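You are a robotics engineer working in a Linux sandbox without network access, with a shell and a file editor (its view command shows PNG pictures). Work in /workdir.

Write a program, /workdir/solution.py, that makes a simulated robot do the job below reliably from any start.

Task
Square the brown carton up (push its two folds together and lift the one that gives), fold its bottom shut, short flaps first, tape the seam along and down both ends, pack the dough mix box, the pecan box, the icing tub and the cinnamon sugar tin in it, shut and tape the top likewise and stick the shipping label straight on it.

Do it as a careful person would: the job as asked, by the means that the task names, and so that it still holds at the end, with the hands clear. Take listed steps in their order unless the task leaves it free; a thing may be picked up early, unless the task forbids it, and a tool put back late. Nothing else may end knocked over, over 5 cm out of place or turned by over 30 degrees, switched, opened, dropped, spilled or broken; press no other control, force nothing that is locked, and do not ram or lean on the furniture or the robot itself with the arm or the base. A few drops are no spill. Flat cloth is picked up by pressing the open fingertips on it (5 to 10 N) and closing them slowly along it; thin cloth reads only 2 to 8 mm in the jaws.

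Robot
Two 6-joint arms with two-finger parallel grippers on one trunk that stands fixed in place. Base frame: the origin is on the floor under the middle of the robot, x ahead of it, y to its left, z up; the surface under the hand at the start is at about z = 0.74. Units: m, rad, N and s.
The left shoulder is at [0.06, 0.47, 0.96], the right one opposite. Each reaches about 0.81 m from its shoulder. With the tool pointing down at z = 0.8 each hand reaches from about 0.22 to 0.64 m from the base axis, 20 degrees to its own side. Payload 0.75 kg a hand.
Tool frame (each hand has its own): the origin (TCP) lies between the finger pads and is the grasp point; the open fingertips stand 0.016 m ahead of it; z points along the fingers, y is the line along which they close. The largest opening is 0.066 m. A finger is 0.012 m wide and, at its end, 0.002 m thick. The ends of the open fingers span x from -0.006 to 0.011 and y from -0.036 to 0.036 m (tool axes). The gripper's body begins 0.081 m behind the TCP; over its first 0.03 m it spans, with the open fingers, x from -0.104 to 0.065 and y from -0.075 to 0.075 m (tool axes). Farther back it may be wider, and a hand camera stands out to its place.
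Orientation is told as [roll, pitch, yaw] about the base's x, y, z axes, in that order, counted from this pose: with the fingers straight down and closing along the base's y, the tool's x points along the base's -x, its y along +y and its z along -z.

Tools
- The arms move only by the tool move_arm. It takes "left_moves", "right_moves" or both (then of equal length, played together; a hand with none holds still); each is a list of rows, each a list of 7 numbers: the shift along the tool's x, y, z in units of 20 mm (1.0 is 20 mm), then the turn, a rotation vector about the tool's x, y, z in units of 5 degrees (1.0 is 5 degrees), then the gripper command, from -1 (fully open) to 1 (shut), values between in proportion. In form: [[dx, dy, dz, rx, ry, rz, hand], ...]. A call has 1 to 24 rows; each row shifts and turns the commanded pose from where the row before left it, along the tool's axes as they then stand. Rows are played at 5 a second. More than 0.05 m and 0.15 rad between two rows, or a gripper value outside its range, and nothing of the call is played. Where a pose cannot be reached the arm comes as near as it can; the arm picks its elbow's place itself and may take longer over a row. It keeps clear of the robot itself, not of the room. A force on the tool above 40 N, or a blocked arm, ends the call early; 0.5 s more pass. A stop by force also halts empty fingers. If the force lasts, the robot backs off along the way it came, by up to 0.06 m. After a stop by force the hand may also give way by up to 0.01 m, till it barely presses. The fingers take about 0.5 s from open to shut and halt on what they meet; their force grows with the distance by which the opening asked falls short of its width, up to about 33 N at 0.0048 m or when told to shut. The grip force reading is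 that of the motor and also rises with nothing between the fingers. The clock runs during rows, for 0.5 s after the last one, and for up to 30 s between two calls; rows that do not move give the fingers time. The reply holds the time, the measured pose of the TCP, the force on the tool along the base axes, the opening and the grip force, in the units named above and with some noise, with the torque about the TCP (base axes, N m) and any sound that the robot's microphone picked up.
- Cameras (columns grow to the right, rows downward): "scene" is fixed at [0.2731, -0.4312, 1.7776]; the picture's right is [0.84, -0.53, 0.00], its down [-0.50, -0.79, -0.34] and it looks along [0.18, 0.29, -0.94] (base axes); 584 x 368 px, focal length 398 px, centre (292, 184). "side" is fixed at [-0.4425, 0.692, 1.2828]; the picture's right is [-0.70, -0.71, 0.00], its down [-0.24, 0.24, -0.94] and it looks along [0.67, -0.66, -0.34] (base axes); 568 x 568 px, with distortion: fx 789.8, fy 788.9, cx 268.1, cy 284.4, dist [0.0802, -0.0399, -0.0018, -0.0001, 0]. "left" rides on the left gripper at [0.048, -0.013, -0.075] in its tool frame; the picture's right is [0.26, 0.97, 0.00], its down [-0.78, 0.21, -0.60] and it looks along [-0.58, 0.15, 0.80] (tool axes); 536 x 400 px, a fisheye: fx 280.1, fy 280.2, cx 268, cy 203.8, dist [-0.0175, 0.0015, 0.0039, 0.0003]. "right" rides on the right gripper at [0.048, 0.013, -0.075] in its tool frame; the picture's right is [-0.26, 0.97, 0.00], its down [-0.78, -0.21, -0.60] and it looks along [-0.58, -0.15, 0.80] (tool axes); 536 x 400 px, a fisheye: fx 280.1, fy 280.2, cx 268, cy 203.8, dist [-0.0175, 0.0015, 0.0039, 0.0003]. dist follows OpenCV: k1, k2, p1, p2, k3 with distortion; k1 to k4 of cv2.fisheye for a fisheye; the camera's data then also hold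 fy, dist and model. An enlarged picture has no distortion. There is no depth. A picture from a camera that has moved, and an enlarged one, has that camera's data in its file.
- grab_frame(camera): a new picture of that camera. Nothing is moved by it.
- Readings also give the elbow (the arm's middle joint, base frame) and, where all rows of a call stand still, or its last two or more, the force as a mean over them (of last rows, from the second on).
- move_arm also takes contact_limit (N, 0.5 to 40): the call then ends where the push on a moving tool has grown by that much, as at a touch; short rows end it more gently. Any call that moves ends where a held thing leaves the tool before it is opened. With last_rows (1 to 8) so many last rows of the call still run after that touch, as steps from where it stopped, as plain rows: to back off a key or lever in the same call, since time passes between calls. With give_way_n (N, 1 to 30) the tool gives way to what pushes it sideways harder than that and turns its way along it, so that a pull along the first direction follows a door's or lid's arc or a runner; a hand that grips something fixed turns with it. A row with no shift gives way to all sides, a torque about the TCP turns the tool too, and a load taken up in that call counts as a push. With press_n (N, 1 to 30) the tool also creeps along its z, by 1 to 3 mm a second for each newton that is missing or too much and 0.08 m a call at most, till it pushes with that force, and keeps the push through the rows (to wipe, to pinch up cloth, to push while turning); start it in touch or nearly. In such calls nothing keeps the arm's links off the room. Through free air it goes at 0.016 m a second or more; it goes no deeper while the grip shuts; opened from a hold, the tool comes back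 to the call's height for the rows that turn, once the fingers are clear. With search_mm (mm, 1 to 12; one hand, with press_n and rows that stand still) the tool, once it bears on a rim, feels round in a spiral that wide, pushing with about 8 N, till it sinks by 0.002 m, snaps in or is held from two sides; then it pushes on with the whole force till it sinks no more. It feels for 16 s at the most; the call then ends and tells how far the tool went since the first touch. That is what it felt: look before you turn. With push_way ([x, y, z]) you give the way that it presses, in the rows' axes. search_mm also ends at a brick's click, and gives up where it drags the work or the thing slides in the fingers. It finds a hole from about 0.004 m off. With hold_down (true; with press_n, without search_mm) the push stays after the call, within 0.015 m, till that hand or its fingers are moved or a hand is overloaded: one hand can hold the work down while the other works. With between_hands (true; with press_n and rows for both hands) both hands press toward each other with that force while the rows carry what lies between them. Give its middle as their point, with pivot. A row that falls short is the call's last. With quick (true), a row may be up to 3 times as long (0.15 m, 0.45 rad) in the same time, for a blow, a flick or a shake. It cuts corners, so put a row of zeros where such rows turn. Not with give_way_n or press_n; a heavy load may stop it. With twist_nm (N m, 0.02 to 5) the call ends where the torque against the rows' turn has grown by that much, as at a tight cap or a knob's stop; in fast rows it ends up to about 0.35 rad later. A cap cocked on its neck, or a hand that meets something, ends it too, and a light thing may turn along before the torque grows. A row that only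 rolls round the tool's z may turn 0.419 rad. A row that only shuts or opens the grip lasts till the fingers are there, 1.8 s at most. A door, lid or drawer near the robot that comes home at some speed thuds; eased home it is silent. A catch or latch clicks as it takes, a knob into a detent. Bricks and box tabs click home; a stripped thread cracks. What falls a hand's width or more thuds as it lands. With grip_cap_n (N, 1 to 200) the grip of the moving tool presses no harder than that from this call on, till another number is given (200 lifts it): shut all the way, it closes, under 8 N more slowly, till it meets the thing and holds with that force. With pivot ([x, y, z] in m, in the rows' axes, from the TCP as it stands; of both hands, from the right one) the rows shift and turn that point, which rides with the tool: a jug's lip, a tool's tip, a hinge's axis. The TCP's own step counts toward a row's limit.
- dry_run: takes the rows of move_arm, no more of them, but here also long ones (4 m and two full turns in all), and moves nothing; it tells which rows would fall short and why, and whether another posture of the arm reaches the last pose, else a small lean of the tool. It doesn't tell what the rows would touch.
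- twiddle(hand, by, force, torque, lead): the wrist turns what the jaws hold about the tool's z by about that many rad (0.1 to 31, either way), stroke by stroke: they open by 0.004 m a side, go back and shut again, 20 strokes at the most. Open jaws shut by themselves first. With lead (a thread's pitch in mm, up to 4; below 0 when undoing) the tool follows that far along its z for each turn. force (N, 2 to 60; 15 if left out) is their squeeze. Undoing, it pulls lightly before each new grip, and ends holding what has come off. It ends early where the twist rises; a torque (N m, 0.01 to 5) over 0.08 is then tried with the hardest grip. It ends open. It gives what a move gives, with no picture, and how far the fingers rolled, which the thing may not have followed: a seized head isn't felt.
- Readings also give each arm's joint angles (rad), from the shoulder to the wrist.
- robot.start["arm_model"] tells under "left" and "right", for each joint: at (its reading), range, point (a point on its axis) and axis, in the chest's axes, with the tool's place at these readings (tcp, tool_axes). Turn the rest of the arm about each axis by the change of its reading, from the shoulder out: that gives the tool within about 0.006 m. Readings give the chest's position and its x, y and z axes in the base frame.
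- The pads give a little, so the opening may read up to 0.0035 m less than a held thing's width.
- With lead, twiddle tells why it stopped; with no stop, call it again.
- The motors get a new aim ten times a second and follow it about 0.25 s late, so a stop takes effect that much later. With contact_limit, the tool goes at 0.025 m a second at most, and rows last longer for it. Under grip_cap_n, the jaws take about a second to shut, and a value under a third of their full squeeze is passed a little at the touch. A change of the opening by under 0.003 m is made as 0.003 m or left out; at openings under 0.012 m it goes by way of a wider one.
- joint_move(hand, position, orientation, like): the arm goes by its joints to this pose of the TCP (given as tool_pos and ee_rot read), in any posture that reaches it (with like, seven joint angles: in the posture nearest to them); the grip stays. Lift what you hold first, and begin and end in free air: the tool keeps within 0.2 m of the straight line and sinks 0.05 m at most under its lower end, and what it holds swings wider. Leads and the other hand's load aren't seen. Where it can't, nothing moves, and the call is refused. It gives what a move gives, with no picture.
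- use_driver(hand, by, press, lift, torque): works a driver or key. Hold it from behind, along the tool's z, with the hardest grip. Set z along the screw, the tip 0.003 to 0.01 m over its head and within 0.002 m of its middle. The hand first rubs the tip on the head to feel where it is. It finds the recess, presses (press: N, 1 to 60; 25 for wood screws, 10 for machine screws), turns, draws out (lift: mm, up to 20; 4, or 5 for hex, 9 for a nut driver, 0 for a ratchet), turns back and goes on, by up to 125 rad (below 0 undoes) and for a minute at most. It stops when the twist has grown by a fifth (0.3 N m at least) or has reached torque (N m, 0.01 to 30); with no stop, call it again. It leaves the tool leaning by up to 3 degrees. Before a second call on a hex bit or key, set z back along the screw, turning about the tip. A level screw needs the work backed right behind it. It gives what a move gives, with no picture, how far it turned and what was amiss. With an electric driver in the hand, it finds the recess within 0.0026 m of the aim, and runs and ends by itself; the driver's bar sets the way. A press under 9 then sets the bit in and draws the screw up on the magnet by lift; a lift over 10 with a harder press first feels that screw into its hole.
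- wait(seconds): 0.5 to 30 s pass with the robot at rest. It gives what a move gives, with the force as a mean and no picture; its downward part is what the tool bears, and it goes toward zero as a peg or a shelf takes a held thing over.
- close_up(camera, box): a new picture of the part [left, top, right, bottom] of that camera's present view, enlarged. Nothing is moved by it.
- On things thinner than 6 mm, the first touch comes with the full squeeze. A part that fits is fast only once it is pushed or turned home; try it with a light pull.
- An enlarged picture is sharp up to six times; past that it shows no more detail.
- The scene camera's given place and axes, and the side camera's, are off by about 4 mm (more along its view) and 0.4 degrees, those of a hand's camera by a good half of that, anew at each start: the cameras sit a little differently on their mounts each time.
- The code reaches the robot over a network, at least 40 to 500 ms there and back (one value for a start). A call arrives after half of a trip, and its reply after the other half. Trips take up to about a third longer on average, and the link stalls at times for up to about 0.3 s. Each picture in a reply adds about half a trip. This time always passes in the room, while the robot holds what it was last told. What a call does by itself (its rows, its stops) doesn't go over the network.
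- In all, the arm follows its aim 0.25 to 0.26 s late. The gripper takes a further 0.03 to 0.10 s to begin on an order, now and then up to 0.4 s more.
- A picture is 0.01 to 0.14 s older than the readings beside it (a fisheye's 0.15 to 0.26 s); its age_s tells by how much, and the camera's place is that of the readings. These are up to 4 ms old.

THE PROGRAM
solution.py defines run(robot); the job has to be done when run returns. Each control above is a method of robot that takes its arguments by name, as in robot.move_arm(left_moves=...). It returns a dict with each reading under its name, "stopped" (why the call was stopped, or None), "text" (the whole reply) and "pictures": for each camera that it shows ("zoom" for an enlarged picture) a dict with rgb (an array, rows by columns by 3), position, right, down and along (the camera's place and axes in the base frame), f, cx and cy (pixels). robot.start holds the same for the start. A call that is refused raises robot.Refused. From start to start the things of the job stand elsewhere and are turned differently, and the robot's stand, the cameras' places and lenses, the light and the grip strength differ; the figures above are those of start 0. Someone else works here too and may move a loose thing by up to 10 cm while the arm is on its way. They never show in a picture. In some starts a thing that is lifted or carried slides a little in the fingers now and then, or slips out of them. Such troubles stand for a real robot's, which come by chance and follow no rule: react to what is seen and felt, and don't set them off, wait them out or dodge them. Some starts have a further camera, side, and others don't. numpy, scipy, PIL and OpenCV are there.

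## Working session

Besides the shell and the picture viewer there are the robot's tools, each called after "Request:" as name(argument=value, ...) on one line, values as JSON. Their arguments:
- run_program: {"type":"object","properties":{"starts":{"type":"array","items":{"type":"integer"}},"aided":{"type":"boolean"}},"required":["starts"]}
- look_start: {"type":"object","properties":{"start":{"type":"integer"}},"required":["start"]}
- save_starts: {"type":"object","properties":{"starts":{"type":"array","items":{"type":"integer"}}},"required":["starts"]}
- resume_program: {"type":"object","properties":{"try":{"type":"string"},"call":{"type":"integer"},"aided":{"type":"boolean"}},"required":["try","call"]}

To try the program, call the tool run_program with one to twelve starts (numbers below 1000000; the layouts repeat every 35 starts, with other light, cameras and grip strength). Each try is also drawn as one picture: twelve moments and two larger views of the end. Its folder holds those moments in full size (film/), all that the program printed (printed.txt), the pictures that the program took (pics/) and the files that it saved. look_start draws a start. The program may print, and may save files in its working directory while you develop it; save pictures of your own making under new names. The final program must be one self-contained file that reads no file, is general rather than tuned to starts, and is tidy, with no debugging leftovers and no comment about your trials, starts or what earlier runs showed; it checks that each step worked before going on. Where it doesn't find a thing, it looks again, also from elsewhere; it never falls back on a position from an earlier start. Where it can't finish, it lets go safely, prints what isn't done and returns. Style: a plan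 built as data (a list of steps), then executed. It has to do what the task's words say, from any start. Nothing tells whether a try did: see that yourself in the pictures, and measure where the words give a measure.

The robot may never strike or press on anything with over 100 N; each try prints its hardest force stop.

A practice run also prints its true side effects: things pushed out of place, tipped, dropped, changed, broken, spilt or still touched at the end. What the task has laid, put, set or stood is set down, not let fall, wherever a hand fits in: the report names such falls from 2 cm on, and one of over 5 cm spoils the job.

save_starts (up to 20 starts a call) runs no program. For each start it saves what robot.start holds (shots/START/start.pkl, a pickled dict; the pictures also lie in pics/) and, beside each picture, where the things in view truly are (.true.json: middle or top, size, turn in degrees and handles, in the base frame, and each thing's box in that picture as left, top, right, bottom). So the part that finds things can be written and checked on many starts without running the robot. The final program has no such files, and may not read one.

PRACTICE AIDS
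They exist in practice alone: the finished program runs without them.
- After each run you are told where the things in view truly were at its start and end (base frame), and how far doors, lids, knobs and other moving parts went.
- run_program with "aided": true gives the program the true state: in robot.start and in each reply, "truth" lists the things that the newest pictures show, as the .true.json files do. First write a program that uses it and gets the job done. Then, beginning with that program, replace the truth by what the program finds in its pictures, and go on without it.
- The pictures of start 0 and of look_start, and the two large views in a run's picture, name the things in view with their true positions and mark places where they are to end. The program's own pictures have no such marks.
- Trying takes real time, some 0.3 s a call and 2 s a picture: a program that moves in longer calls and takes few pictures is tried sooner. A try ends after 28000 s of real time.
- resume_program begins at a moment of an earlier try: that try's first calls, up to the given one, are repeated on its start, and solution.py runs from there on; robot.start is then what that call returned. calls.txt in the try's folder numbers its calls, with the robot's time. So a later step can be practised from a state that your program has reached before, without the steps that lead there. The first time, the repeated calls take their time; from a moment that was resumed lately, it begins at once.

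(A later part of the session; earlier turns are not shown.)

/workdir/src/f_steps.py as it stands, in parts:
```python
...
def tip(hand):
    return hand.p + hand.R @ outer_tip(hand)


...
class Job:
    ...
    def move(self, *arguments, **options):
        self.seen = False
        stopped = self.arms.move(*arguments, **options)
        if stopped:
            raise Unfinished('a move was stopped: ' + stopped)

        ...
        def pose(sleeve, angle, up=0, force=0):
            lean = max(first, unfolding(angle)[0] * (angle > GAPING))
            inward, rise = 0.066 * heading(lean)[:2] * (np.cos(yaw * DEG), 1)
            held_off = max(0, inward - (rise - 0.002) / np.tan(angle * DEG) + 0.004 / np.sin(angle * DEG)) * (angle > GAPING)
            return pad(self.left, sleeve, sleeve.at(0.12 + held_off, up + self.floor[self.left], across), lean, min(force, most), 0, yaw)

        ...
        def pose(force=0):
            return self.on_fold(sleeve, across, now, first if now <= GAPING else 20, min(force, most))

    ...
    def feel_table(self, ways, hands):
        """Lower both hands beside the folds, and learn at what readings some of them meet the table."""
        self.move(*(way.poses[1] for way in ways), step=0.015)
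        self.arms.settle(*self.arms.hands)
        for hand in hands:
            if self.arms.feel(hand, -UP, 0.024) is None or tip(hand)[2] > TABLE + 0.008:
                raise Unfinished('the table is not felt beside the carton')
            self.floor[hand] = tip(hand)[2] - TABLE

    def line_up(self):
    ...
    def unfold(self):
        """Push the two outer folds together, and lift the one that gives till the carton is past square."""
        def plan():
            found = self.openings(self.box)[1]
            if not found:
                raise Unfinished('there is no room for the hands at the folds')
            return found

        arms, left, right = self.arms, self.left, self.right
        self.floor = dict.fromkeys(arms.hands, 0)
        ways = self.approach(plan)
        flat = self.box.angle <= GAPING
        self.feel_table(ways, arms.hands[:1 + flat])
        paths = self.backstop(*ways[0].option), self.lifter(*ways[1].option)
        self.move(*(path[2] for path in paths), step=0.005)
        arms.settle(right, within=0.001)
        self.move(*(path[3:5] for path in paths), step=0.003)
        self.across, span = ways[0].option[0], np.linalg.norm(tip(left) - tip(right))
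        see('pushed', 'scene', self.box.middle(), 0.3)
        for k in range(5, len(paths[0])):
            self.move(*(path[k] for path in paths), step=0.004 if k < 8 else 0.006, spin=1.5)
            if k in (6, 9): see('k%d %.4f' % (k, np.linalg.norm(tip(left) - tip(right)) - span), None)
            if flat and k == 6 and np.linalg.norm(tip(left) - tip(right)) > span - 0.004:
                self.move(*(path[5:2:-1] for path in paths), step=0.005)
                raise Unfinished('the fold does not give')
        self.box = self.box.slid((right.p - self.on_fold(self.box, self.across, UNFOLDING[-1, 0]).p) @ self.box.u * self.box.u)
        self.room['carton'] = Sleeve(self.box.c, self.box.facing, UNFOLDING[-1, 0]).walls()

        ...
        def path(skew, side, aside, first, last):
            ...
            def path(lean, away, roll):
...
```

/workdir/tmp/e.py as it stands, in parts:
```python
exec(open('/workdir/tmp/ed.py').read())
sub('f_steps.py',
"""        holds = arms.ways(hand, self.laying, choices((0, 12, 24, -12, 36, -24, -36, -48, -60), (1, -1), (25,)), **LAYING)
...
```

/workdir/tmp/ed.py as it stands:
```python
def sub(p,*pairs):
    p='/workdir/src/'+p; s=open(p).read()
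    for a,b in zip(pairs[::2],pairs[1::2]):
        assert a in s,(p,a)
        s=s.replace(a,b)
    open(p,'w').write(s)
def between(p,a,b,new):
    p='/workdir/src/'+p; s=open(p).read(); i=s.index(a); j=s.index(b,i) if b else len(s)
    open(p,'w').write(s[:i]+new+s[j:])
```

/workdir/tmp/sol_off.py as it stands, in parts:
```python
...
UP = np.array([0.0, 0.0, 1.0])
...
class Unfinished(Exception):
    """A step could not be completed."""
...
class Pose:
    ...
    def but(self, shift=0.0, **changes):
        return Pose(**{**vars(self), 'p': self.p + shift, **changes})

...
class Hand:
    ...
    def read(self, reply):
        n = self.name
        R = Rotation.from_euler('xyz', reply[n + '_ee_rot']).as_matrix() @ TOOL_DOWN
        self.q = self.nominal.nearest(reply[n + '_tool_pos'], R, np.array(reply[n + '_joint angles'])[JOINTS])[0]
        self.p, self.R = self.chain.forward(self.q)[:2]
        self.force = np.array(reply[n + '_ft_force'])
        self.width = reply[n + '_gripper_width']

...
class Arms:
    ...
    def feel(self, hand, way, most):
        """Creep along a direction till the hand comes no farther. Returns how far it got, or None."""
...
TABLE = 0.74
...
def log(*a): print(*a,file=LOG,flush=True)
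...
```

Request:
run_program(starts=[45,53,47,48], aided=true)

```text
start 45: the program ran to its end; ended at 443 s after 321 calls; force stops 0; side effects: kit mix is still touched; kit pecans is still touched; kit icing is still touched; kit sugar is still touched; picture: runs/127_start45/film.png
truly, at the start (base frame, m): dough mix box middle [0.293, 0.089, 0.779], turned 82.0 degrees; brown carton inside top [0.414, -0.166, 0.828], turned -126.0 degrees; pecan box middle [0.402, 0.164, 0.771], turned 82.0 degrees; icing tub middle [0.376, 0.047, 0.774], turned 79.0 degrees; cinnamon sugar tin middle [0.315, 0.201, 0.78], turned 79.0 degrees; shipping label middle [0.545, 0.036, 0.815], turned -91.0 degrees; brown carton back bottom flap middle [0.274, -0.274, 0.752], turned to 0.0 degrees (shut 90.0, open 0.0); brown carton back wall middle [0.354, -0.332, 0.752], turned to 178.0 degrees (shut 90.0, open 0.0); brown carton front bottom flap middle [0.375, -0.137, 0.742], turned to 0.0 degrees (shut 90.0, open 0.0); brown carton left bottom flap middle [0.398, -0.111, 0.749], turned to 0.0 degrees (shut 90.0, open 0.0); packing board middle [0.346, 0.122, 0.742], turned 79.0 degrees; brown carton left wall middle [0.475, -0.167, 0.749], turned to 2.0 degrees (shut 90.0, open 0.0); brown carton right bottom flap middle [0.257, -0.305, 0.745], turned to -0.0 degrees (shut 90.0, open 0.0); brown carton right wall middle [0.334, -0.361, 0.745], turned to 2.0 degrees (shut 90.0, open 0.0); brown carton back top flap middle [0.434, -0.391, 0.752], turned to 0.0 degrees (shut 90.0, open 0.0); brown carton front top flap middle [0.534, -0.253, 0.742], turned to 0.0 degrees (shut 90.0, open 0.0)
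truly, at the end (base frame, m): brown carton middle [0.342, -0.235, 0.881], turned -42.0 degrees; dough mix box middle [0.094, -0.058, 0.867], turned 60.0 degrees; brown carton inside top [0.4, -0.171, 0.931], turned -42.0 degrees; pecan box middle [-0.039, 0.059, 0.859], turned 1.0 degrees; icing tub middle [0.086, 0.06, 0.862], turned 19.0 degrees; cinnamon sugar tin middle [-0.041, -0.059, 0.868], turned 49.0 degrees; shipping label middle [0.545, 0.036, 0.815], turned -91.0 degrees; brown carton left bottom flap middle [0.31, -0.088, 0.976], turned to -1.1 degrees (shut 90.0, open 0.0); brown carton left wall middle [0.311, -0.089, 0.881], turned to 89.8 degrees (shut 90.0, open 0.0); brown carton front bottom flap middle [0.342, -0.235, 0.98], turned to 0.0 degrees (shut 90.0, open 0.0); brown carton back bottom flap middle [0.46, -0.106, 0.98], turned to -1.1 degrees (shut 90.0, open 0.0); brown carton back wall middle [0.459, -0.107, 0.881], turned to 90.2 degrees (shut 90.0, open 0.0); brown carton left top flap middle [0.311, -0.089, 0.787], turned to 0.0 degrees (shut 90.0, open 0.0); brown carton right bottom flap middle [0.491, -0.253, 0.976], turned to -0.0 degrees (shut 90.0, open 0.0); brown carton right wall middle [0.491, -0.253, 0.881], turned to 89.8 degrees (shut 90.0, open 0.0); brown carton front top flap middle [0.343, -0.234, 0.783], turned to 1.1 degrees (shut 90.0, open 0.0)
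truly, parts that move: brown carton back bottom flap turns from 90 (shut) to 0 (open) degrees: 0 at the start, -27.5 to 5.7 on the way, -1.1 at the end; brown carton back wall turns from 90 (shut) to 0 (open) degrees: 178 at the start, 45 to 178 on the way, 90.2 at the end; brown carton front bottom flap turns from 90 (shut) to 0 (open) degrees: 0 at the start, 0 to 0 on the way, 0 at the end; brown carton left bottom flap turns from 90 (shut) to 0 (open) degrees: 0 at the start, -1.2 to 0 on the way, -1.1 at the end; brown carton left wall turns from 90 (shut) to 0 (open) degrees: 2 at the start, 2 to 135 on the way, 89.8 at the end; brown carton right bottom flap turns from 90 (shut) to 0 (open) degrees: -0 at the start, -0 to -0 on the way, -0 at the end; brown carton right wall turns from 90 (shut) to 0 (open) degrees: 2 at the start, 2 to 135 on the way, 89.8 at the end; brown carton back top flap turns from 90 (shut) to 0 (open) degrees: 0 at the start, 0 to 0.9 on the way, 0.4 at the end

start 53: the program ran to its end; ended at 483 s after 380 calls; force stops 1, the hardest at 40 N; side effects: kit mix is still touched; kit pecans is still touched; kit icing is still touched; kit sugar is still touched; picture: runs/127_start53/film.png
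truly, at the start (base frame, m): brown carton middle [0.449, -0.265, 0.742], turned -95.0 degrees; dough mix box middle [0.433, 0.041, 0.779], turned -176.0 degrees; brown carton inside top [0.4, -0.261, 0.828], turned -95.0 degrees; pecan box middle [0.336, 0.131, 0.771], turned -176.0 degrees; icing tub middle [0.456, 0.131, 0.774], turned -179.0 degrees; cinnamon sugar tin middle [0.318, 0.039, 0.78], turned -179.0 degrees; shipping label middle [0.575, 0.002, 0.815], turned -116.0 degrees; packing board middle [0.389, 0.086, 0.742], turned -179.0 degrees; brown carton front bottom flap middle [0.351, -0.258, 0.742], turned to 0.0 degrees (shut 90.0, open 0.0); brown carton left bottom flap middle [0.357, -0.223, 0.749], turned to 0.0 degrees (shut 90.0, open 0.0); brown carton back bottom flap middle [0.337, -0.427, 0.752], turned to 0.0 degrees (shut 90.0, open 0.0); brown carton left wall middle [0.452, -0.23, 0.749], turned to 2.0 degrees (shut 90.0, open 0.0); brown carton back wall middle [0.436, -0.435, 0.752], turned to 178.0 degrees (shut 90.0, open 0.0); label feeder middle [0.598, -0.01, 0.777], turned -116.0 degrees; brown carton right bottom flap middle [0.338, -0.462, 0.745], turned to -0.0 degrees (shut 90.0, open 0.0); brown carton left top flap middle [0.547, -0.238, 0.749], turned to 0.0 degrees (shut 90.0, open 0.0)
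truly, at the end (base frame, m): brown carton middle [0.326, -0.241, 0.881], turned -43.0 degrees; dough mix box middle [0.093, -0.059, 0.867], turned 120.0 degrees; brown carton inside top [0.386, -0.177, 0.931], turned -43.0 degrees; pecan box middle [-0.04, 0.062, 0.859], turned 90.0 degrees; icing tub middle [0.089, 0.061, 0.862], turned 121.0 degrees; cinnamon sugar tin middle [-0.038, -0.057, 0.868], turned 121.0 degrees; shipping label middle [0.575, 0.002, 0.815], turned -116.0 degrees; brown carton left bottom flap middle [0.298, -0.096, 0.976], turned to 0.0 degrees (shut 90.0, open 0.0); brown carton left wall middle [0.298, -0.095, 0.881], turned to 88.7 degrees (shut 90.0, open 0.0); brown carton front bottom flap middle [0.326, -0.241, 0.98], turned to 0.0 degrees (shut 90.0, open 0.0); brown carton back bottom flap middle [0.449, -0.115, 0.98], turned to -3.2 degrees (shut 90.0, open 0.0); brown carton back wall middle [0.447, -0.116, 0.881], turned to 91.3 degrees (shut 90.0, open 0.0); brown carton left top flap middle [0.298, -0.095, 0.787], turned to -0.0 degrees (shut 90.0, open 0.0); brown carton right bottom flap middle [0.476, -0.262, 0.976], turned to -0.0 degrees (shut 90.0, open 0.0); brown carton right wall middle [0.476, -0.262, 0.881], turned to 88.7 degrees (shut 90.0, open 0.0); brown carton front top flap middle [0.326, -0.241, 0.783], turned to -0.1 degrees (shut 90.0, open 0.0)
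truly, parts that move: brown carton front bottom flap turns from 90 (shut) to 0 (open) degrees: 0 at the start, 0 to 0 on the way, 0 at the end; brown carton left bottom flap turns from 90 (shut) to 0 (open) degrees: 0 at the start, 0 to 0 on the way, 0 at the end; brown carton back bottom flap turns from 90 (shut) to 0 (open) degrees: 0 at the start, -26.5 to 3.8 on the way, -3.2 at the end; brown carton left wall turns from 90 (shut) to 0 (open) degrees: 2 at the start, 2 to 135 on the way, 88.7 at the end; brown carton back wall turns from 90 (shut) to 0 (open) degrees: 178 at the start, 45 to 178 on the way, 91.3 at the end; brown carton right bottom flap turns from 90 (shut) to 0 (open) degrees: -0 at the start, -0 to -0 on the way, -0 at the end; brown carton left top flap turns from 90 (shut) to 0 (open) degrees: 0 at the start, 0 to 0 on the way, -0 at the end; brown carton front top flap turns from 90 (shut) to 0 (open) degrees: 0 at the start, -0.1 to 0.1 on the way, -0.1 at the end
266 a move was stopped: stopped in row 11 (left hand): the force on the tool passed its limit at 40 N (the readings are from after the stop); the commanded pose is now the measured one

start 47: the program ran to its end; ended at 424 s after 330 calls; force stops 0; side effects: kit mix is still touched; kit pecans is still touched; kit icing is still touched; kit sugar is still touched; picture: runs/127_start47/film.png
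truly, at the start (base frame, m): brown carton middle [0.453, -0.168, 0.742], turned -105.0 degrees; dough mix box middle [0.394, 0.144, 0.779], turned -91.0 degrees; brown carton inside top [0.405, -0.155, 0.828], turned -105.0 degrees; pecan box middle [0.296, 0.055, 0.771], turned -91.0 degrees; icing tub middle [0.306, 0.175, 0.774], turned -94.0 degrees; cinnamon sugar tin middle [0.386, 0.029, 0.78], turned -94.0 degrees; shipping label middle [0.51, 0.106, 0.815], turned -75.0 degrees; packing board middle [0.345, 0.104, 0.742], turned -94.0 degrees; label feeder middle [0.535, 0.113, 0.777], turned -75.0 degrees; brown carton back bottom flap middle [0.315, -0.307, 0.752], turned to 0.0 degrees (shut 90.0, open 0.0); brown carton front bottom flap middle [0.358, -0.143, 0.742], turned to 0.0 degrees (shut 90.0, open 0.0); brown carton left bottom flap middle [0.37, -0.11, 0.749], turned to 0.0 degrees (shut 90.0, open 0.0); brown carton back wall middle [0.41, -0.332, 0.752], turned to 178.0 degrees (shut 90.0, open 0.0); brown carton left wall middle [0.462, -0.134, 0.749], turned to 2.0 degrees (shut 90.0, open 0.0); brown carton back top flap middle [0.506, -0.357, 0.752], turned to 0.0 degrees (shut 90.0, open 0.0); brown carton front top flap middle [0.549, -0.193, 0.742], turned to 0.0 degrees (shut 90.0, open 0.0)
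truly, at the end (base frame, m): brown carton middle [0.337, -0.237, 0.881], turned -44.0 degrees; dough mix box middle [0.093, -0.062, 0.867], turned -150.0 degrees; brown carton inside top [0.397, -0.174, 0.931], turned -44.0 degrees; pecan box middle [-0.037, 0.059, 0.859], turned -150.0 degrees; icing tub middle [0.093, 0.06, 0.862], turned -154.0 degrees; cinnamon sugar tin middle [-0.035, -0.062, 0.868], turned 176.0 degrees; shipping label middle [0.51, 0.106, 0.815], turned -75.0 degrees; brown carton left bottom flap middle [0.311, -0.092, 0.976], turned to 0.0 degrees (shut 90.0, open 0.0); brown carton left wall middle [0.311, -0.092, 0.881], turned to 87.7 degrees (shut 90.0, open 0.0); brown carton front bottom flap middle [0.337, -0.237, 0.98], turned to 0.1 degrees (shut 90.0, open 0.0); brown carton back bottom flap middle [0.462, -0.115, 0.98], turned to -2.0 degrees (shut 90.0, open 0.0); brown carton right bottom flap middle [0.487, -0.261, 0.976], turned to -0.0 degrees (shut 90.0, open 0.0); brown carton left top flap middle [0.311, -0.092, 0.787], turned to 0.0 degrees (shut 90.0, open 0.0); brown carton back wall middle [0.461, -0.116, 0.881], turned to 92.3 degrees (shut 90.0, open 0.0); brown carton right wall middle [0.487, -0.261, 0.881], turned to 87.7 degrees (shut 90.0, open 0.0); brown carton front top flap middle [0.337, -0.237, 0.783], turned to -0.0 degrees (shut 90.0, open 0.0)
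truly, parts that move: brown carton back bottom flap turns from 90 (shut) to 0 (open) degrees: 0 at the start, -25.7 to 4.2 on the way, -2 at the end; brown carton front bottom flap turns from 90 (shut) to 0 (open) degrees: 0 at the start, 0 to 0.1 on the way, 0.1 at the end; brown carton left bottom flap turns from 90 (shut) to 0 (open) degrees: 0 at the start, 0 to 0 on the way, 0 at the end; brown carton back wall turns from 90 (shut) to 0 (open) degrees: 178 at the start, 45 to 178 on the way, 92.3 at the end; brown carton left wall turns from 90 (shut) to 0 (open) degrees: 2 at the start, 2 to 135 on the way, 87.7 at the end; brown carton back top flap turns from 90 (shut) to 0 (open) degrees: 0 at the start, 0 to 2.3 on the way, 1.4 at the end; brown carton front top flap turns from 90 (shut) to 0 (open) degrees: 0 at the start, 0 to 0 on the way, -0 at the end; brown carton left top flap turns from 90 (shut) to 0 (open) degrees: 0 at the start, 0 to 0 on the way, 0 at the end

start 48: the program ran to its end; ended at 558 s after 397 calls; force stops 0; side effects: kit mix is still touched; kit pecans is still touched; kit icing is still touched; kit sugar is still touched; picture: runs/127_start48/film.png
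truly, at the start (base frame, m): brown carton middle [0.442, -0.15, 0.742], turned -77.0 degrees; dough mix box middle [0.39, 0.265, 0.779], turned 5.0 degrees; brown carton inside top [0.394, -0.161, 0.828], turned -77.0 degrees; pecan box middle [0.489, 0.177, 0.771], turned 5.0 degrees; icing tub middle [0.369, 0.174, 0.774], turned 2.0 degrees; cinnamon sugar tin middle [0.505, 0.27, 0.78], turned 2.0 degrees; shipping label middle [0.599, 0.118, 0.815], turned -87.0 degrees; packing board middle [0.435, 0.221, 0.742], turned 2.0 degrees; brown carton left bottom flap middle [0.342, -0.138, 0.749], turned to 0.0 degrees (shut 90.0, open 0.0); brown carton front bottom flap middle [0.346, -0.173, 0.742], turned to 0.0 degrees (shut 90.0, open 0.0); brown carton left wall middle [0.434, -0.116, 0.749], turned to 2.0 degrees (shut 90.0, open 0.0); brown carton back bottom flap middle [0.385, -0.338, 0.752], turned to 0.0 degrees (shut 90.0, open 0.0); label feeder middle [0.625, 0.119, 0.777], turned -87.0 degrees; brown carton left top flap middle [0.526, -0.094, 0.749], turned to 0.0 degrees (shut 90.0, open 0.0); brown carton back wall middle [0.481, -0.315, 0.752], turned to 178.0 degrees (shut 90.0, open 0.0); brown carton right bottom flap middle [0.397, -0.371, 0.745], turned to -0.0 degrees (shut 90.0, open 0.0)
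truly, at the end (base frame, m): brown carton middle [0.336, -0.244, 0.881], turned -44.0 degrees; dough mix box middle [0.09, -0.06, 0.867], turned -60.0 degrees; brown carton inside top [0.396, -0.181, 0.931], turned -44.0 degrees; pecan box middle [-0.041, 0.063, 0.859], turned -90.0 degrees; icing tub middle [0.087, 0.062, 0.862], turned -58.0 degrees; cinnamon sugar tin middle [-0.039, -0.058, 0.868], turned -118.0 degrees; shipping label middle [0.599, 0.118, 0.815], turned -87.0 degrees; brown carton left bottom flap middle [0.308, -0.096, 0.976], turned to 0.0 degrees (shut 90.0, open 0.0); brown carton front bottom flap middle [0.336, -0.244, 0.98], turned to 0.3 degrees (shut 90.0, open 0.0); brown carton left wall middle [0.308, -0.096, 0.881], turned to 90.4 degrees (shut 90.0, open 0.0); brown carton back bottom flap middle [0.456, -0.117, 0.98], turned to -0.7 degrees (shut 90.0, open 0.0); brown carton right bottom flap middle [0.483, -0.265, 0.976], turned to 0.2 degrees (shut 90.0, open 0.0); brown carton back wall middle [0.455, -0.118, 0.881], turned to 89.6 degrees (shut 90.0, open 0.0); brown carton left top flap middle [0.308, -0.096, 0.787], turned to 0.0 degrees (shut 90.0, open 0.0); brown carton right wall middle [0.483, -0.265, 0.881], turned to 90.4 degrees (shut 90.0, open 0.0); brown carton front top flap middle [0.336, -0.244, 0.783], turned to 0.1 degrees (shut 90.0, open 0.0)
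truly, parts that move: brown carton left bottom flap turns from 90 (shut) to 0 (open) degrees: 0 at the start, 0 to 0 on the way, 0 at the end; brown carton front bottom flap turns from 90 (shut) to 0 (open) degrees: 0 at the start, 0 to 0.3 on the way, 0.3 at the end; brown carton left wall turns from 90 (shut) to 0 (open) degrees: 2 at the start, 2 to 135 on the way, 90.4 at the end; brown carton back bottom flap turns from 90 (shut) to 0 (open) degrees: 0 at the start, -26.5 to 5.5 on the way, -0.7 at the end; brown carton left top flap turns from 90 (shut) to 0 (open) degrees: 0 at the start, 0 to 0 on the way, 0 at the end; brown carton back wall turns from 90 (shut) to 0 (open) degrees: 178 at the start, 45 to 178 on the way, 89.6 at the end; brown carton right bottom flap turns from 90 (shut) to 0 (open) degrees: -0 at the start, -0 to 0.2 on the way, 0.2 at the end; brown carton front top flap turns from 90 (shut) to 0 (open) degrees: 0 at the start, 0 to 0.1 on the way, 0.1 at the end
207 the table is not felt beside the carton
```

```bash
cd /workdir && cat > tmp/st.sh <<'E'
#!/bin/bash
# st.sh RUN STAGE : the log of one stage
cd /workdir; for d in runs/$1*; do echo "#### $d"; awk -v f=$2 '/^== /{on=($2==f)} on' $d/log.txt | sed 's/  */ /g; s/\[ /[/g' | grep -v "${X:-^$}" | cut -c1-${W:-150} | head -${N:-60}; done
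E
chmod +x tmp/st.sh; X='^held\|^k9' tmp/st.sh 127 5
```

```text
#### runs/127_start45
== 5 square the carton #169
 Sleeve [0.45 -0.204 -37.2 1. ] [0.96 0.02 0.1 ] | BOX454,-195,742/y-126/t0
approach l (,(S-65,16,46),-0.1,30,40) m0.31 | r (,(S-65,16,46),0,30,-0) m1.86
 Sleeve [0.45 -0.201 -36.24 1. ] [0.95 0.02 0.05] | BOX454,-195,742/y-126/t0
slid #208 |l e[-2 -1 1] F[-3 15 4] w66.0 |r e[1 3 0] F[-9 0 2] w66.0 BOX388,-180,742/y-78/t0
 Sleeve [0.387 -0.184 10.04 1. ] [0.96 0.02 0.08] | BOX388,-180,742/y-78/t0
 Sleeve [0.386 -0.184 10.8 1. ] [0.96 0.02 0.08] | BOX388,-180,742/y-78/t0
approach 
approach l (0,S0,0,0,(0,0.075),34,0) m1.75 | r (0,S0,0,0,(0,0.075),20) m1.98
 Sleeve [0.383 -0.186 11.48 1.2 ] [0.94 0.01 0.03] | BOX388,-180,742/y-78/t0
pushed #253 |l e[-4 0 1] F[-9 28 9] w66.0 |r e[3 3 2] F[8 -19 -6] w66.0 BOX388,-179,742/y-78/t0
k6 -0.0107 #255 |l e[-8 -1 -4] F[10 -5 -7] w66.0 |r e[4 8 6] F[4 -12 -2] w66.0 BOX386,-179,742/y-77/t0 lw27
 Sleeve [0.399 -0.255 10.04 92.5 ] [0.95 0.02 0.07] | BOX400,-252,742/y-79/t0 lw92
#### runs/127_start47
== 5 square the carton #174
 Sleeve [0.449 -0.166 -13.82 1. ] [0.96 0.03 0.14] | BOX453,-168,742/y-105/t0
approach l (,(S-66,-18,18),-0.025,30,40) m0.91 | r (,(S-66,-18,18),0,20,-0) m1.98
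 Sleeve [0.448 -0.165 -13.82 1. ] [0.95 0.01 0.06] | BOX453,-168,742/y-105/t0
slid #218 |l e[7 4 2] F[9 -11 -4] w65.9 |r e[2 1 1] F[-7 -2 3] w65.9 BOX401,-182,742/y-84/t0
 Sleeve [0.393 -0.183 8. 1. ] [0.96 0.03 0.14] | BOX399,-182,742/y-84/t0
 Sleeve [0.395 -0.182 6.66 1. ] [0.97 0.03 0.14] | BOX399,-182,742/y-84/t0
approach 
approach l (0,S0,0,0,(0,0.04),34,0) m1.57 | r (0,S0,0,0,(0,0.04),20) m1.98
 Sleeve [0.394 -0.18 7.38 1. ] [0.93 0.02 0.09] | BOX399,-182,742/y-84/t0
pushed #264 |l e[-3 0 0] F[-2 21 10] w65.9 |r e[2 1 1] F[4 -22 -6] w66.1 BOX400,-183,742/y-83/t0
k6 -0.0104 #266 |l e[-6 0 -4] F[11 -2 -6] w65.9 |r e[4 6 6] F[3 -14 -2] w65.9 BOX399,-182,742/y-82/t0 lw27
 Sleeve [0.4 -0.219 6.66 91.6 ] [0.97 0.02 0.11] | BOX402,-219,742/y-83/t0
#### runs/127_start48
== 5 square the carton #176
 Sleeve [0.445 -0.148 13.8 1. ] [0.97 0.02 0.19] | BOX442,-150,742/y-77/t0
approach l (,(S-13,1,-5),0,30,0) m1.87 | r (,(S-13,1,-5),-0.1,20,-0) m1.56
 Sleeve [0.445 -0.146 13.8 1. ] [0.94 0.01 0.11] | BOX442,-150,742/y-77/t0
UNF #207 the table is not felt beside the carton @ line_up:1336 feel_table:1326
failed #209 |l e[2 -1 2] F[6 -8 -6] w65.8 |r e[-4 -1 -1] F[-1 1 -6] w66.0 BOX442,-150,742/y-77/t0
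 Sleeve [0.445 -0.148 13.8 1. ] [0.97 0.02 0.19] | BOX442,-150,742/y-77/t0
approach l (,(S-13,1,-5),0,30,0) m1.87 | r (,(S-13,1,-5),-0.1,20,-0) m1.56
 Sleeve [0.445 -0.146 13.8 1. ] [0.94 0.01 0.11] | BOX442,-150,742/y-77/t0
slid #248 |l e[-10 -8 2] F[6 -8 -5] w65.8 |r e[0 7 0] F[8 0 -5] w66.0 BOX446,-154,742/y-78/t0
 Sleeve [0.449 -0.153 12.52 1. ] [0.97 0.02 0.2 ] | BOX446,-154,742/y-78/t0
 Sleeve [0.45 -0.151 11.56 1. ] [0.97 0.02 0.2 ] | BOX446,-154,742/y-78/t0
approach l (,(S-16,1,-3),-0.025,30,0) m1.81 | r (,(S-16,1,-3),-0.1,20,-0) m1.56
 Sleeve [0.452 -0.15 11.56 1. ] [0.93 0.02 0.11] | BOX446,-154,742/y-78/t0
slid #290 |l e[0 -2 2] F[12 -15 -6] w65.8 |r e[1 3 -1] F[9 -2 -7] w66.0 BOX436,-154,742/y-82/t0
 Sleeve [0.437 -0.15 9. 1. ] [0.97 0.02 0.19] | BOX435,-154,742/y-82/t0
 Sleeve [0.439 -0.153 8.6 1. ] [0.97 0.02 0.19] | BOX435,-154,742/y-82/t0
approach 
approach l (-0.025,S0,0,0,(0,0),34,0) m1.87 | r (-0.025,S0,0,0,(0,0),5) m1.86
 Sleeve [0.439 -0.153 8.6 1. ] [0.94 0.01 0.1 ] | BOX435,-154,742/y-82/t0
pushed #334 |l e[0 -1 1] F[-9 28 10] w66.0 |r e[0 1 -1] F[8 -21 4] w66.1 BOX435,-156,742/y-81/t0
k6 -0.0109 #336 |l e[-2 0 -4] F[13 -2 -7] w66.0 |r e[3 8 6] F[5 -14 1] w66.0 BOX436,-155,742/y-80/t0 lw28
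 Sleeve [0.434 -0.15 9.08 95. ] [0.98 0.02 0.17] | BOX430,-151,742/y-81/t0 lw94
#### runs/127_start53
== 5 square the carton #173
 Sleeve [0.448 -0.267 -4.64 1. ] [0.96 0.03 0.15] | BOX449,-265,742/y-95/t0
approach l (,(S-83,40,9),-0.1,45,0) m0.52 | r (,(S-83,40,9),0,20,-0) m1.98
 Sleeve [0.449 -0.268 -4.64 1. ] [0.95 0.02 0.04] | BOX449,-265,742/y-95/t0
slid #214 |l e[-4 -2 -1] F[6 -11 -10] w65.9 |r e[1 5 -1] F[9 -3 -7] w66.0 BOX415,-217,742/y-84/t0
 Sleeve [0.416 -0.217 6. 1. ] [0.96 0.03 0.14] | BOX415,-217,742/y-84/t0
 Sleeve [0.415 -0.217 6.4 1. ] [0.96 0.03 0.14] | BOX415,-217,742/y-84/t0
approach 
approach l (0,S0,0,0,(0,0.039),45,0) m1.37 | r (0,S0,0,0,(0,0.039),20) m1.98
 Sleeve [0.412 -0.217 6.64 1. ] [0.95 0.02 0.04] | BOX415,-217,742/y-84/t0
pushed #263 |l e[-2 0 1] F[-1 22 10] w66.0 |r e[2 1 0] F[9 -22 -6] w66.1 BOX416,-216,742/y-83/t0
k6 0.0002 #265 |l e[-3 0 -4] F[14 -5 -6] w66.0 |r e[5 -6 3] F[1 -18 -3] w66.1 BOX415,-214,762/y-82/t10
UNF #266 row 11 (left hand): the force on the tool passed its limit at 40 N (the readings are from @ unfold:1367 move:1203
failed #268 |l e[0 0 0] F[0 1 1] w65.9 |r e[0 0 0] F[4 0 -4] w66.0 BOX415,-218,742/y-82/t0 lw9
 Sleeve [0.415 -0.218 7.68 1. ] [0.96 0.03 0.13] | BOX416,-219,742/y-82/t0
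approach 
approach l (0,S0,0,0,(0,0.04),55,0) m1.47 | r (0,S0,0,0,(0,0.04),20) m1.98
 Sleeve [0.415 -0.218 7.68 1. ] [0.95 0.02 0.04] | BOX416,-219,742/y-82/t0
pushed #316 |l e[2 -2 1] F[2 16 9] w66.0 |r e[7 0 3] F[8 -20 -4] w66.1 BOX415,-220,742/y-82/t0 lw3
k6 -0.0111 #318 |l e[-6 -3 -4] F[9 -1 -7] w66.0 |r e[7 5 8] F[2 -14 -1] w66.0 BOX412,-221,742/y-80/t0 lw27
 Sleeve [0.413 -0.253 9.2 90.6 ] [0.95 0.03 0.12] | BOX414,-252,742/y-82/t0
```

```bash
cd /workdir && python3 - <<'P'
exec(open('/workdir/tmp/ed.py').read())
sub('f_steps.py','''            if self.arms.feel(hand, -UP, 0.024) is None or tip(hand)[2] > TABLE + 0.008:
                raise Unfinished('the table is not felt beside the carton')
            self.floor[hand] = tip(hand)[2] - TABLE
''','''            self.floor[hand] = np.inf
            while tip(hand)[2] - TABLE < self.floor[hand] - 0.001 and self.floor[hand] > -0.02:
                self.floor[hand] = tip(hand)[2] - TABLE
                self.arms.feel(hand, -UP, 0.024)
                log('   floor', hand.name, '%.1f' % (1000 * (tip(hand)[2] - TABLE)))
            if not -0.02 < self.floor[hand] < 0.008:
                raise Unfinished('the table is not felt beside the carton')
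''',
'''                self.move(*(path[5:2:-1] for path in paths), step=0.005)
''','''                self.move(*([pose.but(push=path[3].push) for pose in path[6:2:-1]] for path in paths), step=0.005)
''')
P
cat tmp/sweep.txt | head -40; grep -h "tape gun \[" runs/1[12]*/log.txt | cut -c1-100 | head -20; sed -n 1,124p src/e2_fit.py
```

```text
rng=np.random.default_rng(s); J.attempt=0
def stage(tag,f):
    n=len(OUT); APART[:]=9,''
    try: f(); ms=[float(x) for o in OUT[n:] if o[0]!='!' for x in __import__('re').findall(r'\)(-?\d\.\d)',o)]; bad=[o for o in OUT[n:] if o[0]=='!']; r=('%s%.1f'%(tag,min(ms)) if ms and min(ms)<0.8 else '')+(' %s%s'%(tag,bad[0]) if bad else '')+(' %s apart%.0f'%(tag,APART[0]*1000) if APART[0]<0 else '')
    except Unfinished as e: r=tag+' UNF '+str(e)[:30]
    del OUT[n:]
    if r: OUT.append(r)
def reset():
    J.holding_shut=False
    for h in J.arms.hands: h.carry(); put(h,Pose(*h.chain.forward(PARK)[:2],OPEN),PARK)
    E.find(GUN)
for rep in range(2):
    d=(rng.uniform(-0.01,0.035),rng.uniform(-0.015,0.02),rng.uniform(-4,8)); OUT.append('B(%.0f,%.0f,%.0f)'%(d[0]*1000,d[1]*1000,d[2]))
    for g in GOODS: E.note(g,g.waiting,60)
    reset(); stood(0.937,(0,0,0,0),d); J.seen=True
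    stage('fold',lambda:(J.fold_short(),J.fold_long())); stage('tape',lambda:(J.fetch_gun(),J.tape(),J.return_gun()))
    reset(); stood(0.937,(90,90,90,90),d); J.seen=True
    stage('swivel',J.swivel); stage('tip',J.tip_over); stage('stand',J.stand_up)
    d=(rng.uniform(-0.012,0.012),rng.uniform(-0.012,0.012),rng.uniform(-5,5)); OUT.append('T(%.0f,%.0f,%.0f)'%(d[0]*1000,d[1]*1000,d[2]))
    reset(); stood(0.853,(0,0,0,0),d); J.seen=True
    stage('splay',J.splay)
    for g in GOODS: stage(g.name[:3],lambda:J.pack(g)); J.room.pop(g.name,0); J.right.carry()
    stage('fold',lambda:(J.fold_short(),J.fold_long())); stage('tape',lambda:(J.fetch_gun(),J.tape(),J.return_gun()))
    reset(); stood(0.853,(90,90,90,90),d); J.seen=True
    stage('label',lambda:(J.fetch_label(),J.lay_label(),J.smooth_label()))
   MOVED tape gun [ 0.0059 -0.0019  0.    ]
   MOVED tape gun [-0.0075  0.0061  0.    ]
   tape gun [ 0.4201 -0.5798  6.4   ] 0.56 0.06
   tape gun [ 0.3242 -0.7906 35.    ] 0.36 0.20
   MOVED tape gun [-0.0959 -0.2107  0.    ]
   tape gun [ 0.3631 -0.9194 26.3   ] 0.14 0.23
   tape gun [ 0.5034 -0.8504  9.3   ] 0.14 0.06
   tape gun [ 0.3243 -0.7832 17.5   ] 0.21 0.66
   tape gun [ 0.31  -0.766 -1.2  ] 0.23 0.54
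   tape gun [  0.3852  -0.8726 -58.4   ] 0.44 0.50
   tape gun [  0.2996  -0.8504 -30.    ] 0.00 0.00
   tape gun [  0.3053  -0.841  -26.3   ] 0.14 0.73
   tape gun [  0.373   -0.7725 -50.3   ] 0.44 0.09
   MOVED tape gun [0.0488 0.0181 0.    ]
   tape gun [  0.3134  -0.7648 -10.    ] 0.19 0.46
   tape gun [  0.3138  -0.7631 -10.9   ] 0.19 0.48
   tape gun [  0.249   -0.8615 -27.5   ] 0.08 0.65
   tape gun [ 0.3067 -0.7619 -1.5   ] 0.23 0.55
   tape gun [ 0.2835 -0.9201  0.    ] 0.14 0.60
   tape gun [  0.2996  -0.8504 -30.    ] 0.00 0.00


HUES = {'card': (-72, -42, 0.18, 0.56), 'orange': (-68, -32, 0.56, 3), 'yellow': (-110, -70, 0.45, 3),
        'red': (-32, 15, 0.35, 3), 'green': (-168, -122, 0.22, 3), 'blue': (132, 168, 0.38, 3)}
CROP, PITCH = 256, 0.005


class Palette:
    """Sorts the pixels of one camera by colour, measured against the grey of the table."""

    def __init__(self, views):
        rgb = np.concatenate([view.rgb[::3, ::3].reshape(-1, 3) for view in views])
        rgb = rgb[(rgb[:, 1] > np.median(rgb[:, 1])) & (rgb.max(1) < 250)]
        self.grey = np.zeros(2)
        for near in (0.2, 0.12, 0.06):
            tint = self.tint(rgb)
            neutral = np.linalg.norm(tint, axis=-1) < near
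            self.grey += np.median(tint[neutral], axis=0)
        self.level = np.median(rgb[neutral, 1])
        brightest = np.max([view.rgb.max(-1) for view in views], axis=0)
        self.blind = cv2.dilate((brightest < 0.6 * self.level).astype(np.uint8), np.ones((9, 9))) > 0

    def tint(self, rgb):
        logs = np.log(rgb + 8.0)
        return logs[..., ::2] - logs[..., 1:2] - self.grey

    def sort(self, rgb):
        rgb = cv2.GaussianBlur(rgb.astype(np.float32), (0, 0), 0.7)
        tint, light = self.tint(rgb), rgb.max(-1) / self.level
        hue, depth = np.arctan2(tint[..., 1], tint[..., 0]) / DEG, np.linalg.norm(tint, axis=-1)
        masks = {name: (hue > first) & (hue < last) & (depth > low) & (depth < high) & (light > 0.17)
                 for name, (first, last, low, high) in HUES.items()}
        plain = ~np.any(list(masks.values()), axis=0)
        masks.update(card=masks['card'] & (light > 0.42), pale=plain & (light > 0.68), black=plain & (light < 0.5),
                     plain=plain, glare=rgb.max(-1) > 232)
        return masks


def evidence(view, colours):
    """For each pixel: 1 where it has one of the colours, -1 where bare ground shows, 0 where something may be in front."""
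    masks, glossy = view.masks, not {'card', 'black'} & set(colours)
    wanted = np.any([masks[name] for name in colours], axis=0)
    bare = (masks['pale'] | masks['plain'] & view.fish) & ~masks['glare'] if glossy else masks['pale']
    return wanted.astype(np.float32) - (bare & ~wanted)


class Crop:
    """The evidence of one picture round a point, as a pinhole camera that is aimed there would see it."""

    def __init__(self, view, values, point, radius):
        self.p, self.R = view.p, frame(point - view.p, x=view.R[:, 0])
        self.f = CROP / 2 * np.linalg.norm(point - view.p) / radius
        xy = (np.stack(np.meshgrid(*[np.arange(CROP)] * 2), -1) - CROP / 2) / self.f
        uv = view.project(self.p + np.dstack([xy, np.ones((CROP, CROP))]) @ self.R.T).astype(np.float32)
        self.values = cv2.remap(values, uv, None, cv2.INTER_LINEAR)
        self.ground = view.on_level(uv, TABLE)

    def cover(self, parts, signs=()):
        """The pixels that convex parts cover, each with the sign of the last part there (1 unless given)."""
        mask = np.zeros((CROP, CROP), np.float32)
        seen = (np.concatenate(parts) - self.p) @ self.R
        uv = (16 * (seen[:, :2] / np.maximum(seen[:, 2:], 0.02) * self.f + CROP / 2)).astype(np.int32)
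        first = 0
        for part, sign in itertools.zip_longest(parts, signs, fillvalue=1):
            cv2.fillConvexPoly(mask, cv2.convexHull(uv[first:first + len(part)]), sign, shift=4)
            first += len(part)
        return mask


def fit(crops, shape, guesses, steps, signs=(), pull=0):
    """The numbers for which a shape covers the most evidence, and three shares that tell how well it does.

    These are what the best picture bears out, what all of them gainsay, and the evidence that the shape leaves out.
    A pull keeps numbers that the pictures don't tell at the first guess.
    """
    def merit(x):
        parts = shape(*x)
        return sum(np.vdot(crop.cover(parts, signs), crop.values) for crop in crops) - np.sum(pull * np.abs(x - guesses[0]))

    def climb(x, scales):
        best = merit(x)
        for scale in scales:
            for _ in range(12):
                before = best
                for step in scale * np.vstack([np.diag(steps), -np.diag(steps)]):
                    tried = merit(x + step)
                    if tried > best:
                        x, best = x + step, tried
                if best == before:
                    break
        return x

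    x = climb(max((climb(vec(*guess), (1, 0.5, 0.25)) for guess in guesses), key=merit), (0.12, 0.06, 0.03))
    covers = [crop.cover(shape(*x), signs) for crop in crops]
    covered = [(crop.values * cover)[cover != 0] for crop, cover in zip(crops, covers)]
    every = np.concatenate(covered)
    return (x, max((part > 0.5).sum() / max(1, len(part)) for part in covered), (every < -0.5).sum() / max(1, np.abs(every).sum()),
            1 - (every > 0.5).sum() / max(1, sum((crop.values > 0.5).sum() for crop in crops)))


def votes(views, colours, z, region):
    """A grid of places on a level, within x and y limits, and how much the pictures speak for some colours there."""
    grid = np.stack(np.meshgrid(*(np.arange(*limits, PITCH) for limits in region), z), -1)[:, :, 0]
    return grid, sum(cv2.remap(evidence(view, colours), view.project(grid).astype(np.float32), None, cv2.INTER_LINEAR).clip(-0.3)
                     for view in views)


def spot(views, colours, z, radius, hole, region):
    """The place on a level where the pictures show the most of some colours, in a ring or a disc."""
    grid, counts = votes(views, colours, z, [(low - radius, high + radius) for low, high in region])
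    n = int(radius / PITCH)
    r = PITCH * np.hypot(*np.mgrid[-n:n + 1, -n:n + 1])
    score = cv2.filter2D(counts, -1, np.where(r < hole, -3.0, r < radius))[n:-n, n:-n]
    return grid[n:-n, n:-n].reshape(-1, 3)[cv2.GaussianBlur(score, (0, 0), 1 + n / 4).argmax()]


def laid(blocks, z):
    """The shape of a rigid thing on a level: its parts for a place and a heading."""
    parts = [block.corners() for block in blocks]

    def shape(x, y, facing):
        R = np.array([heading(facing), heading(facing + 90), UP])
        return [part @ R + (x, y, z) for part in parts]
    return shape
```

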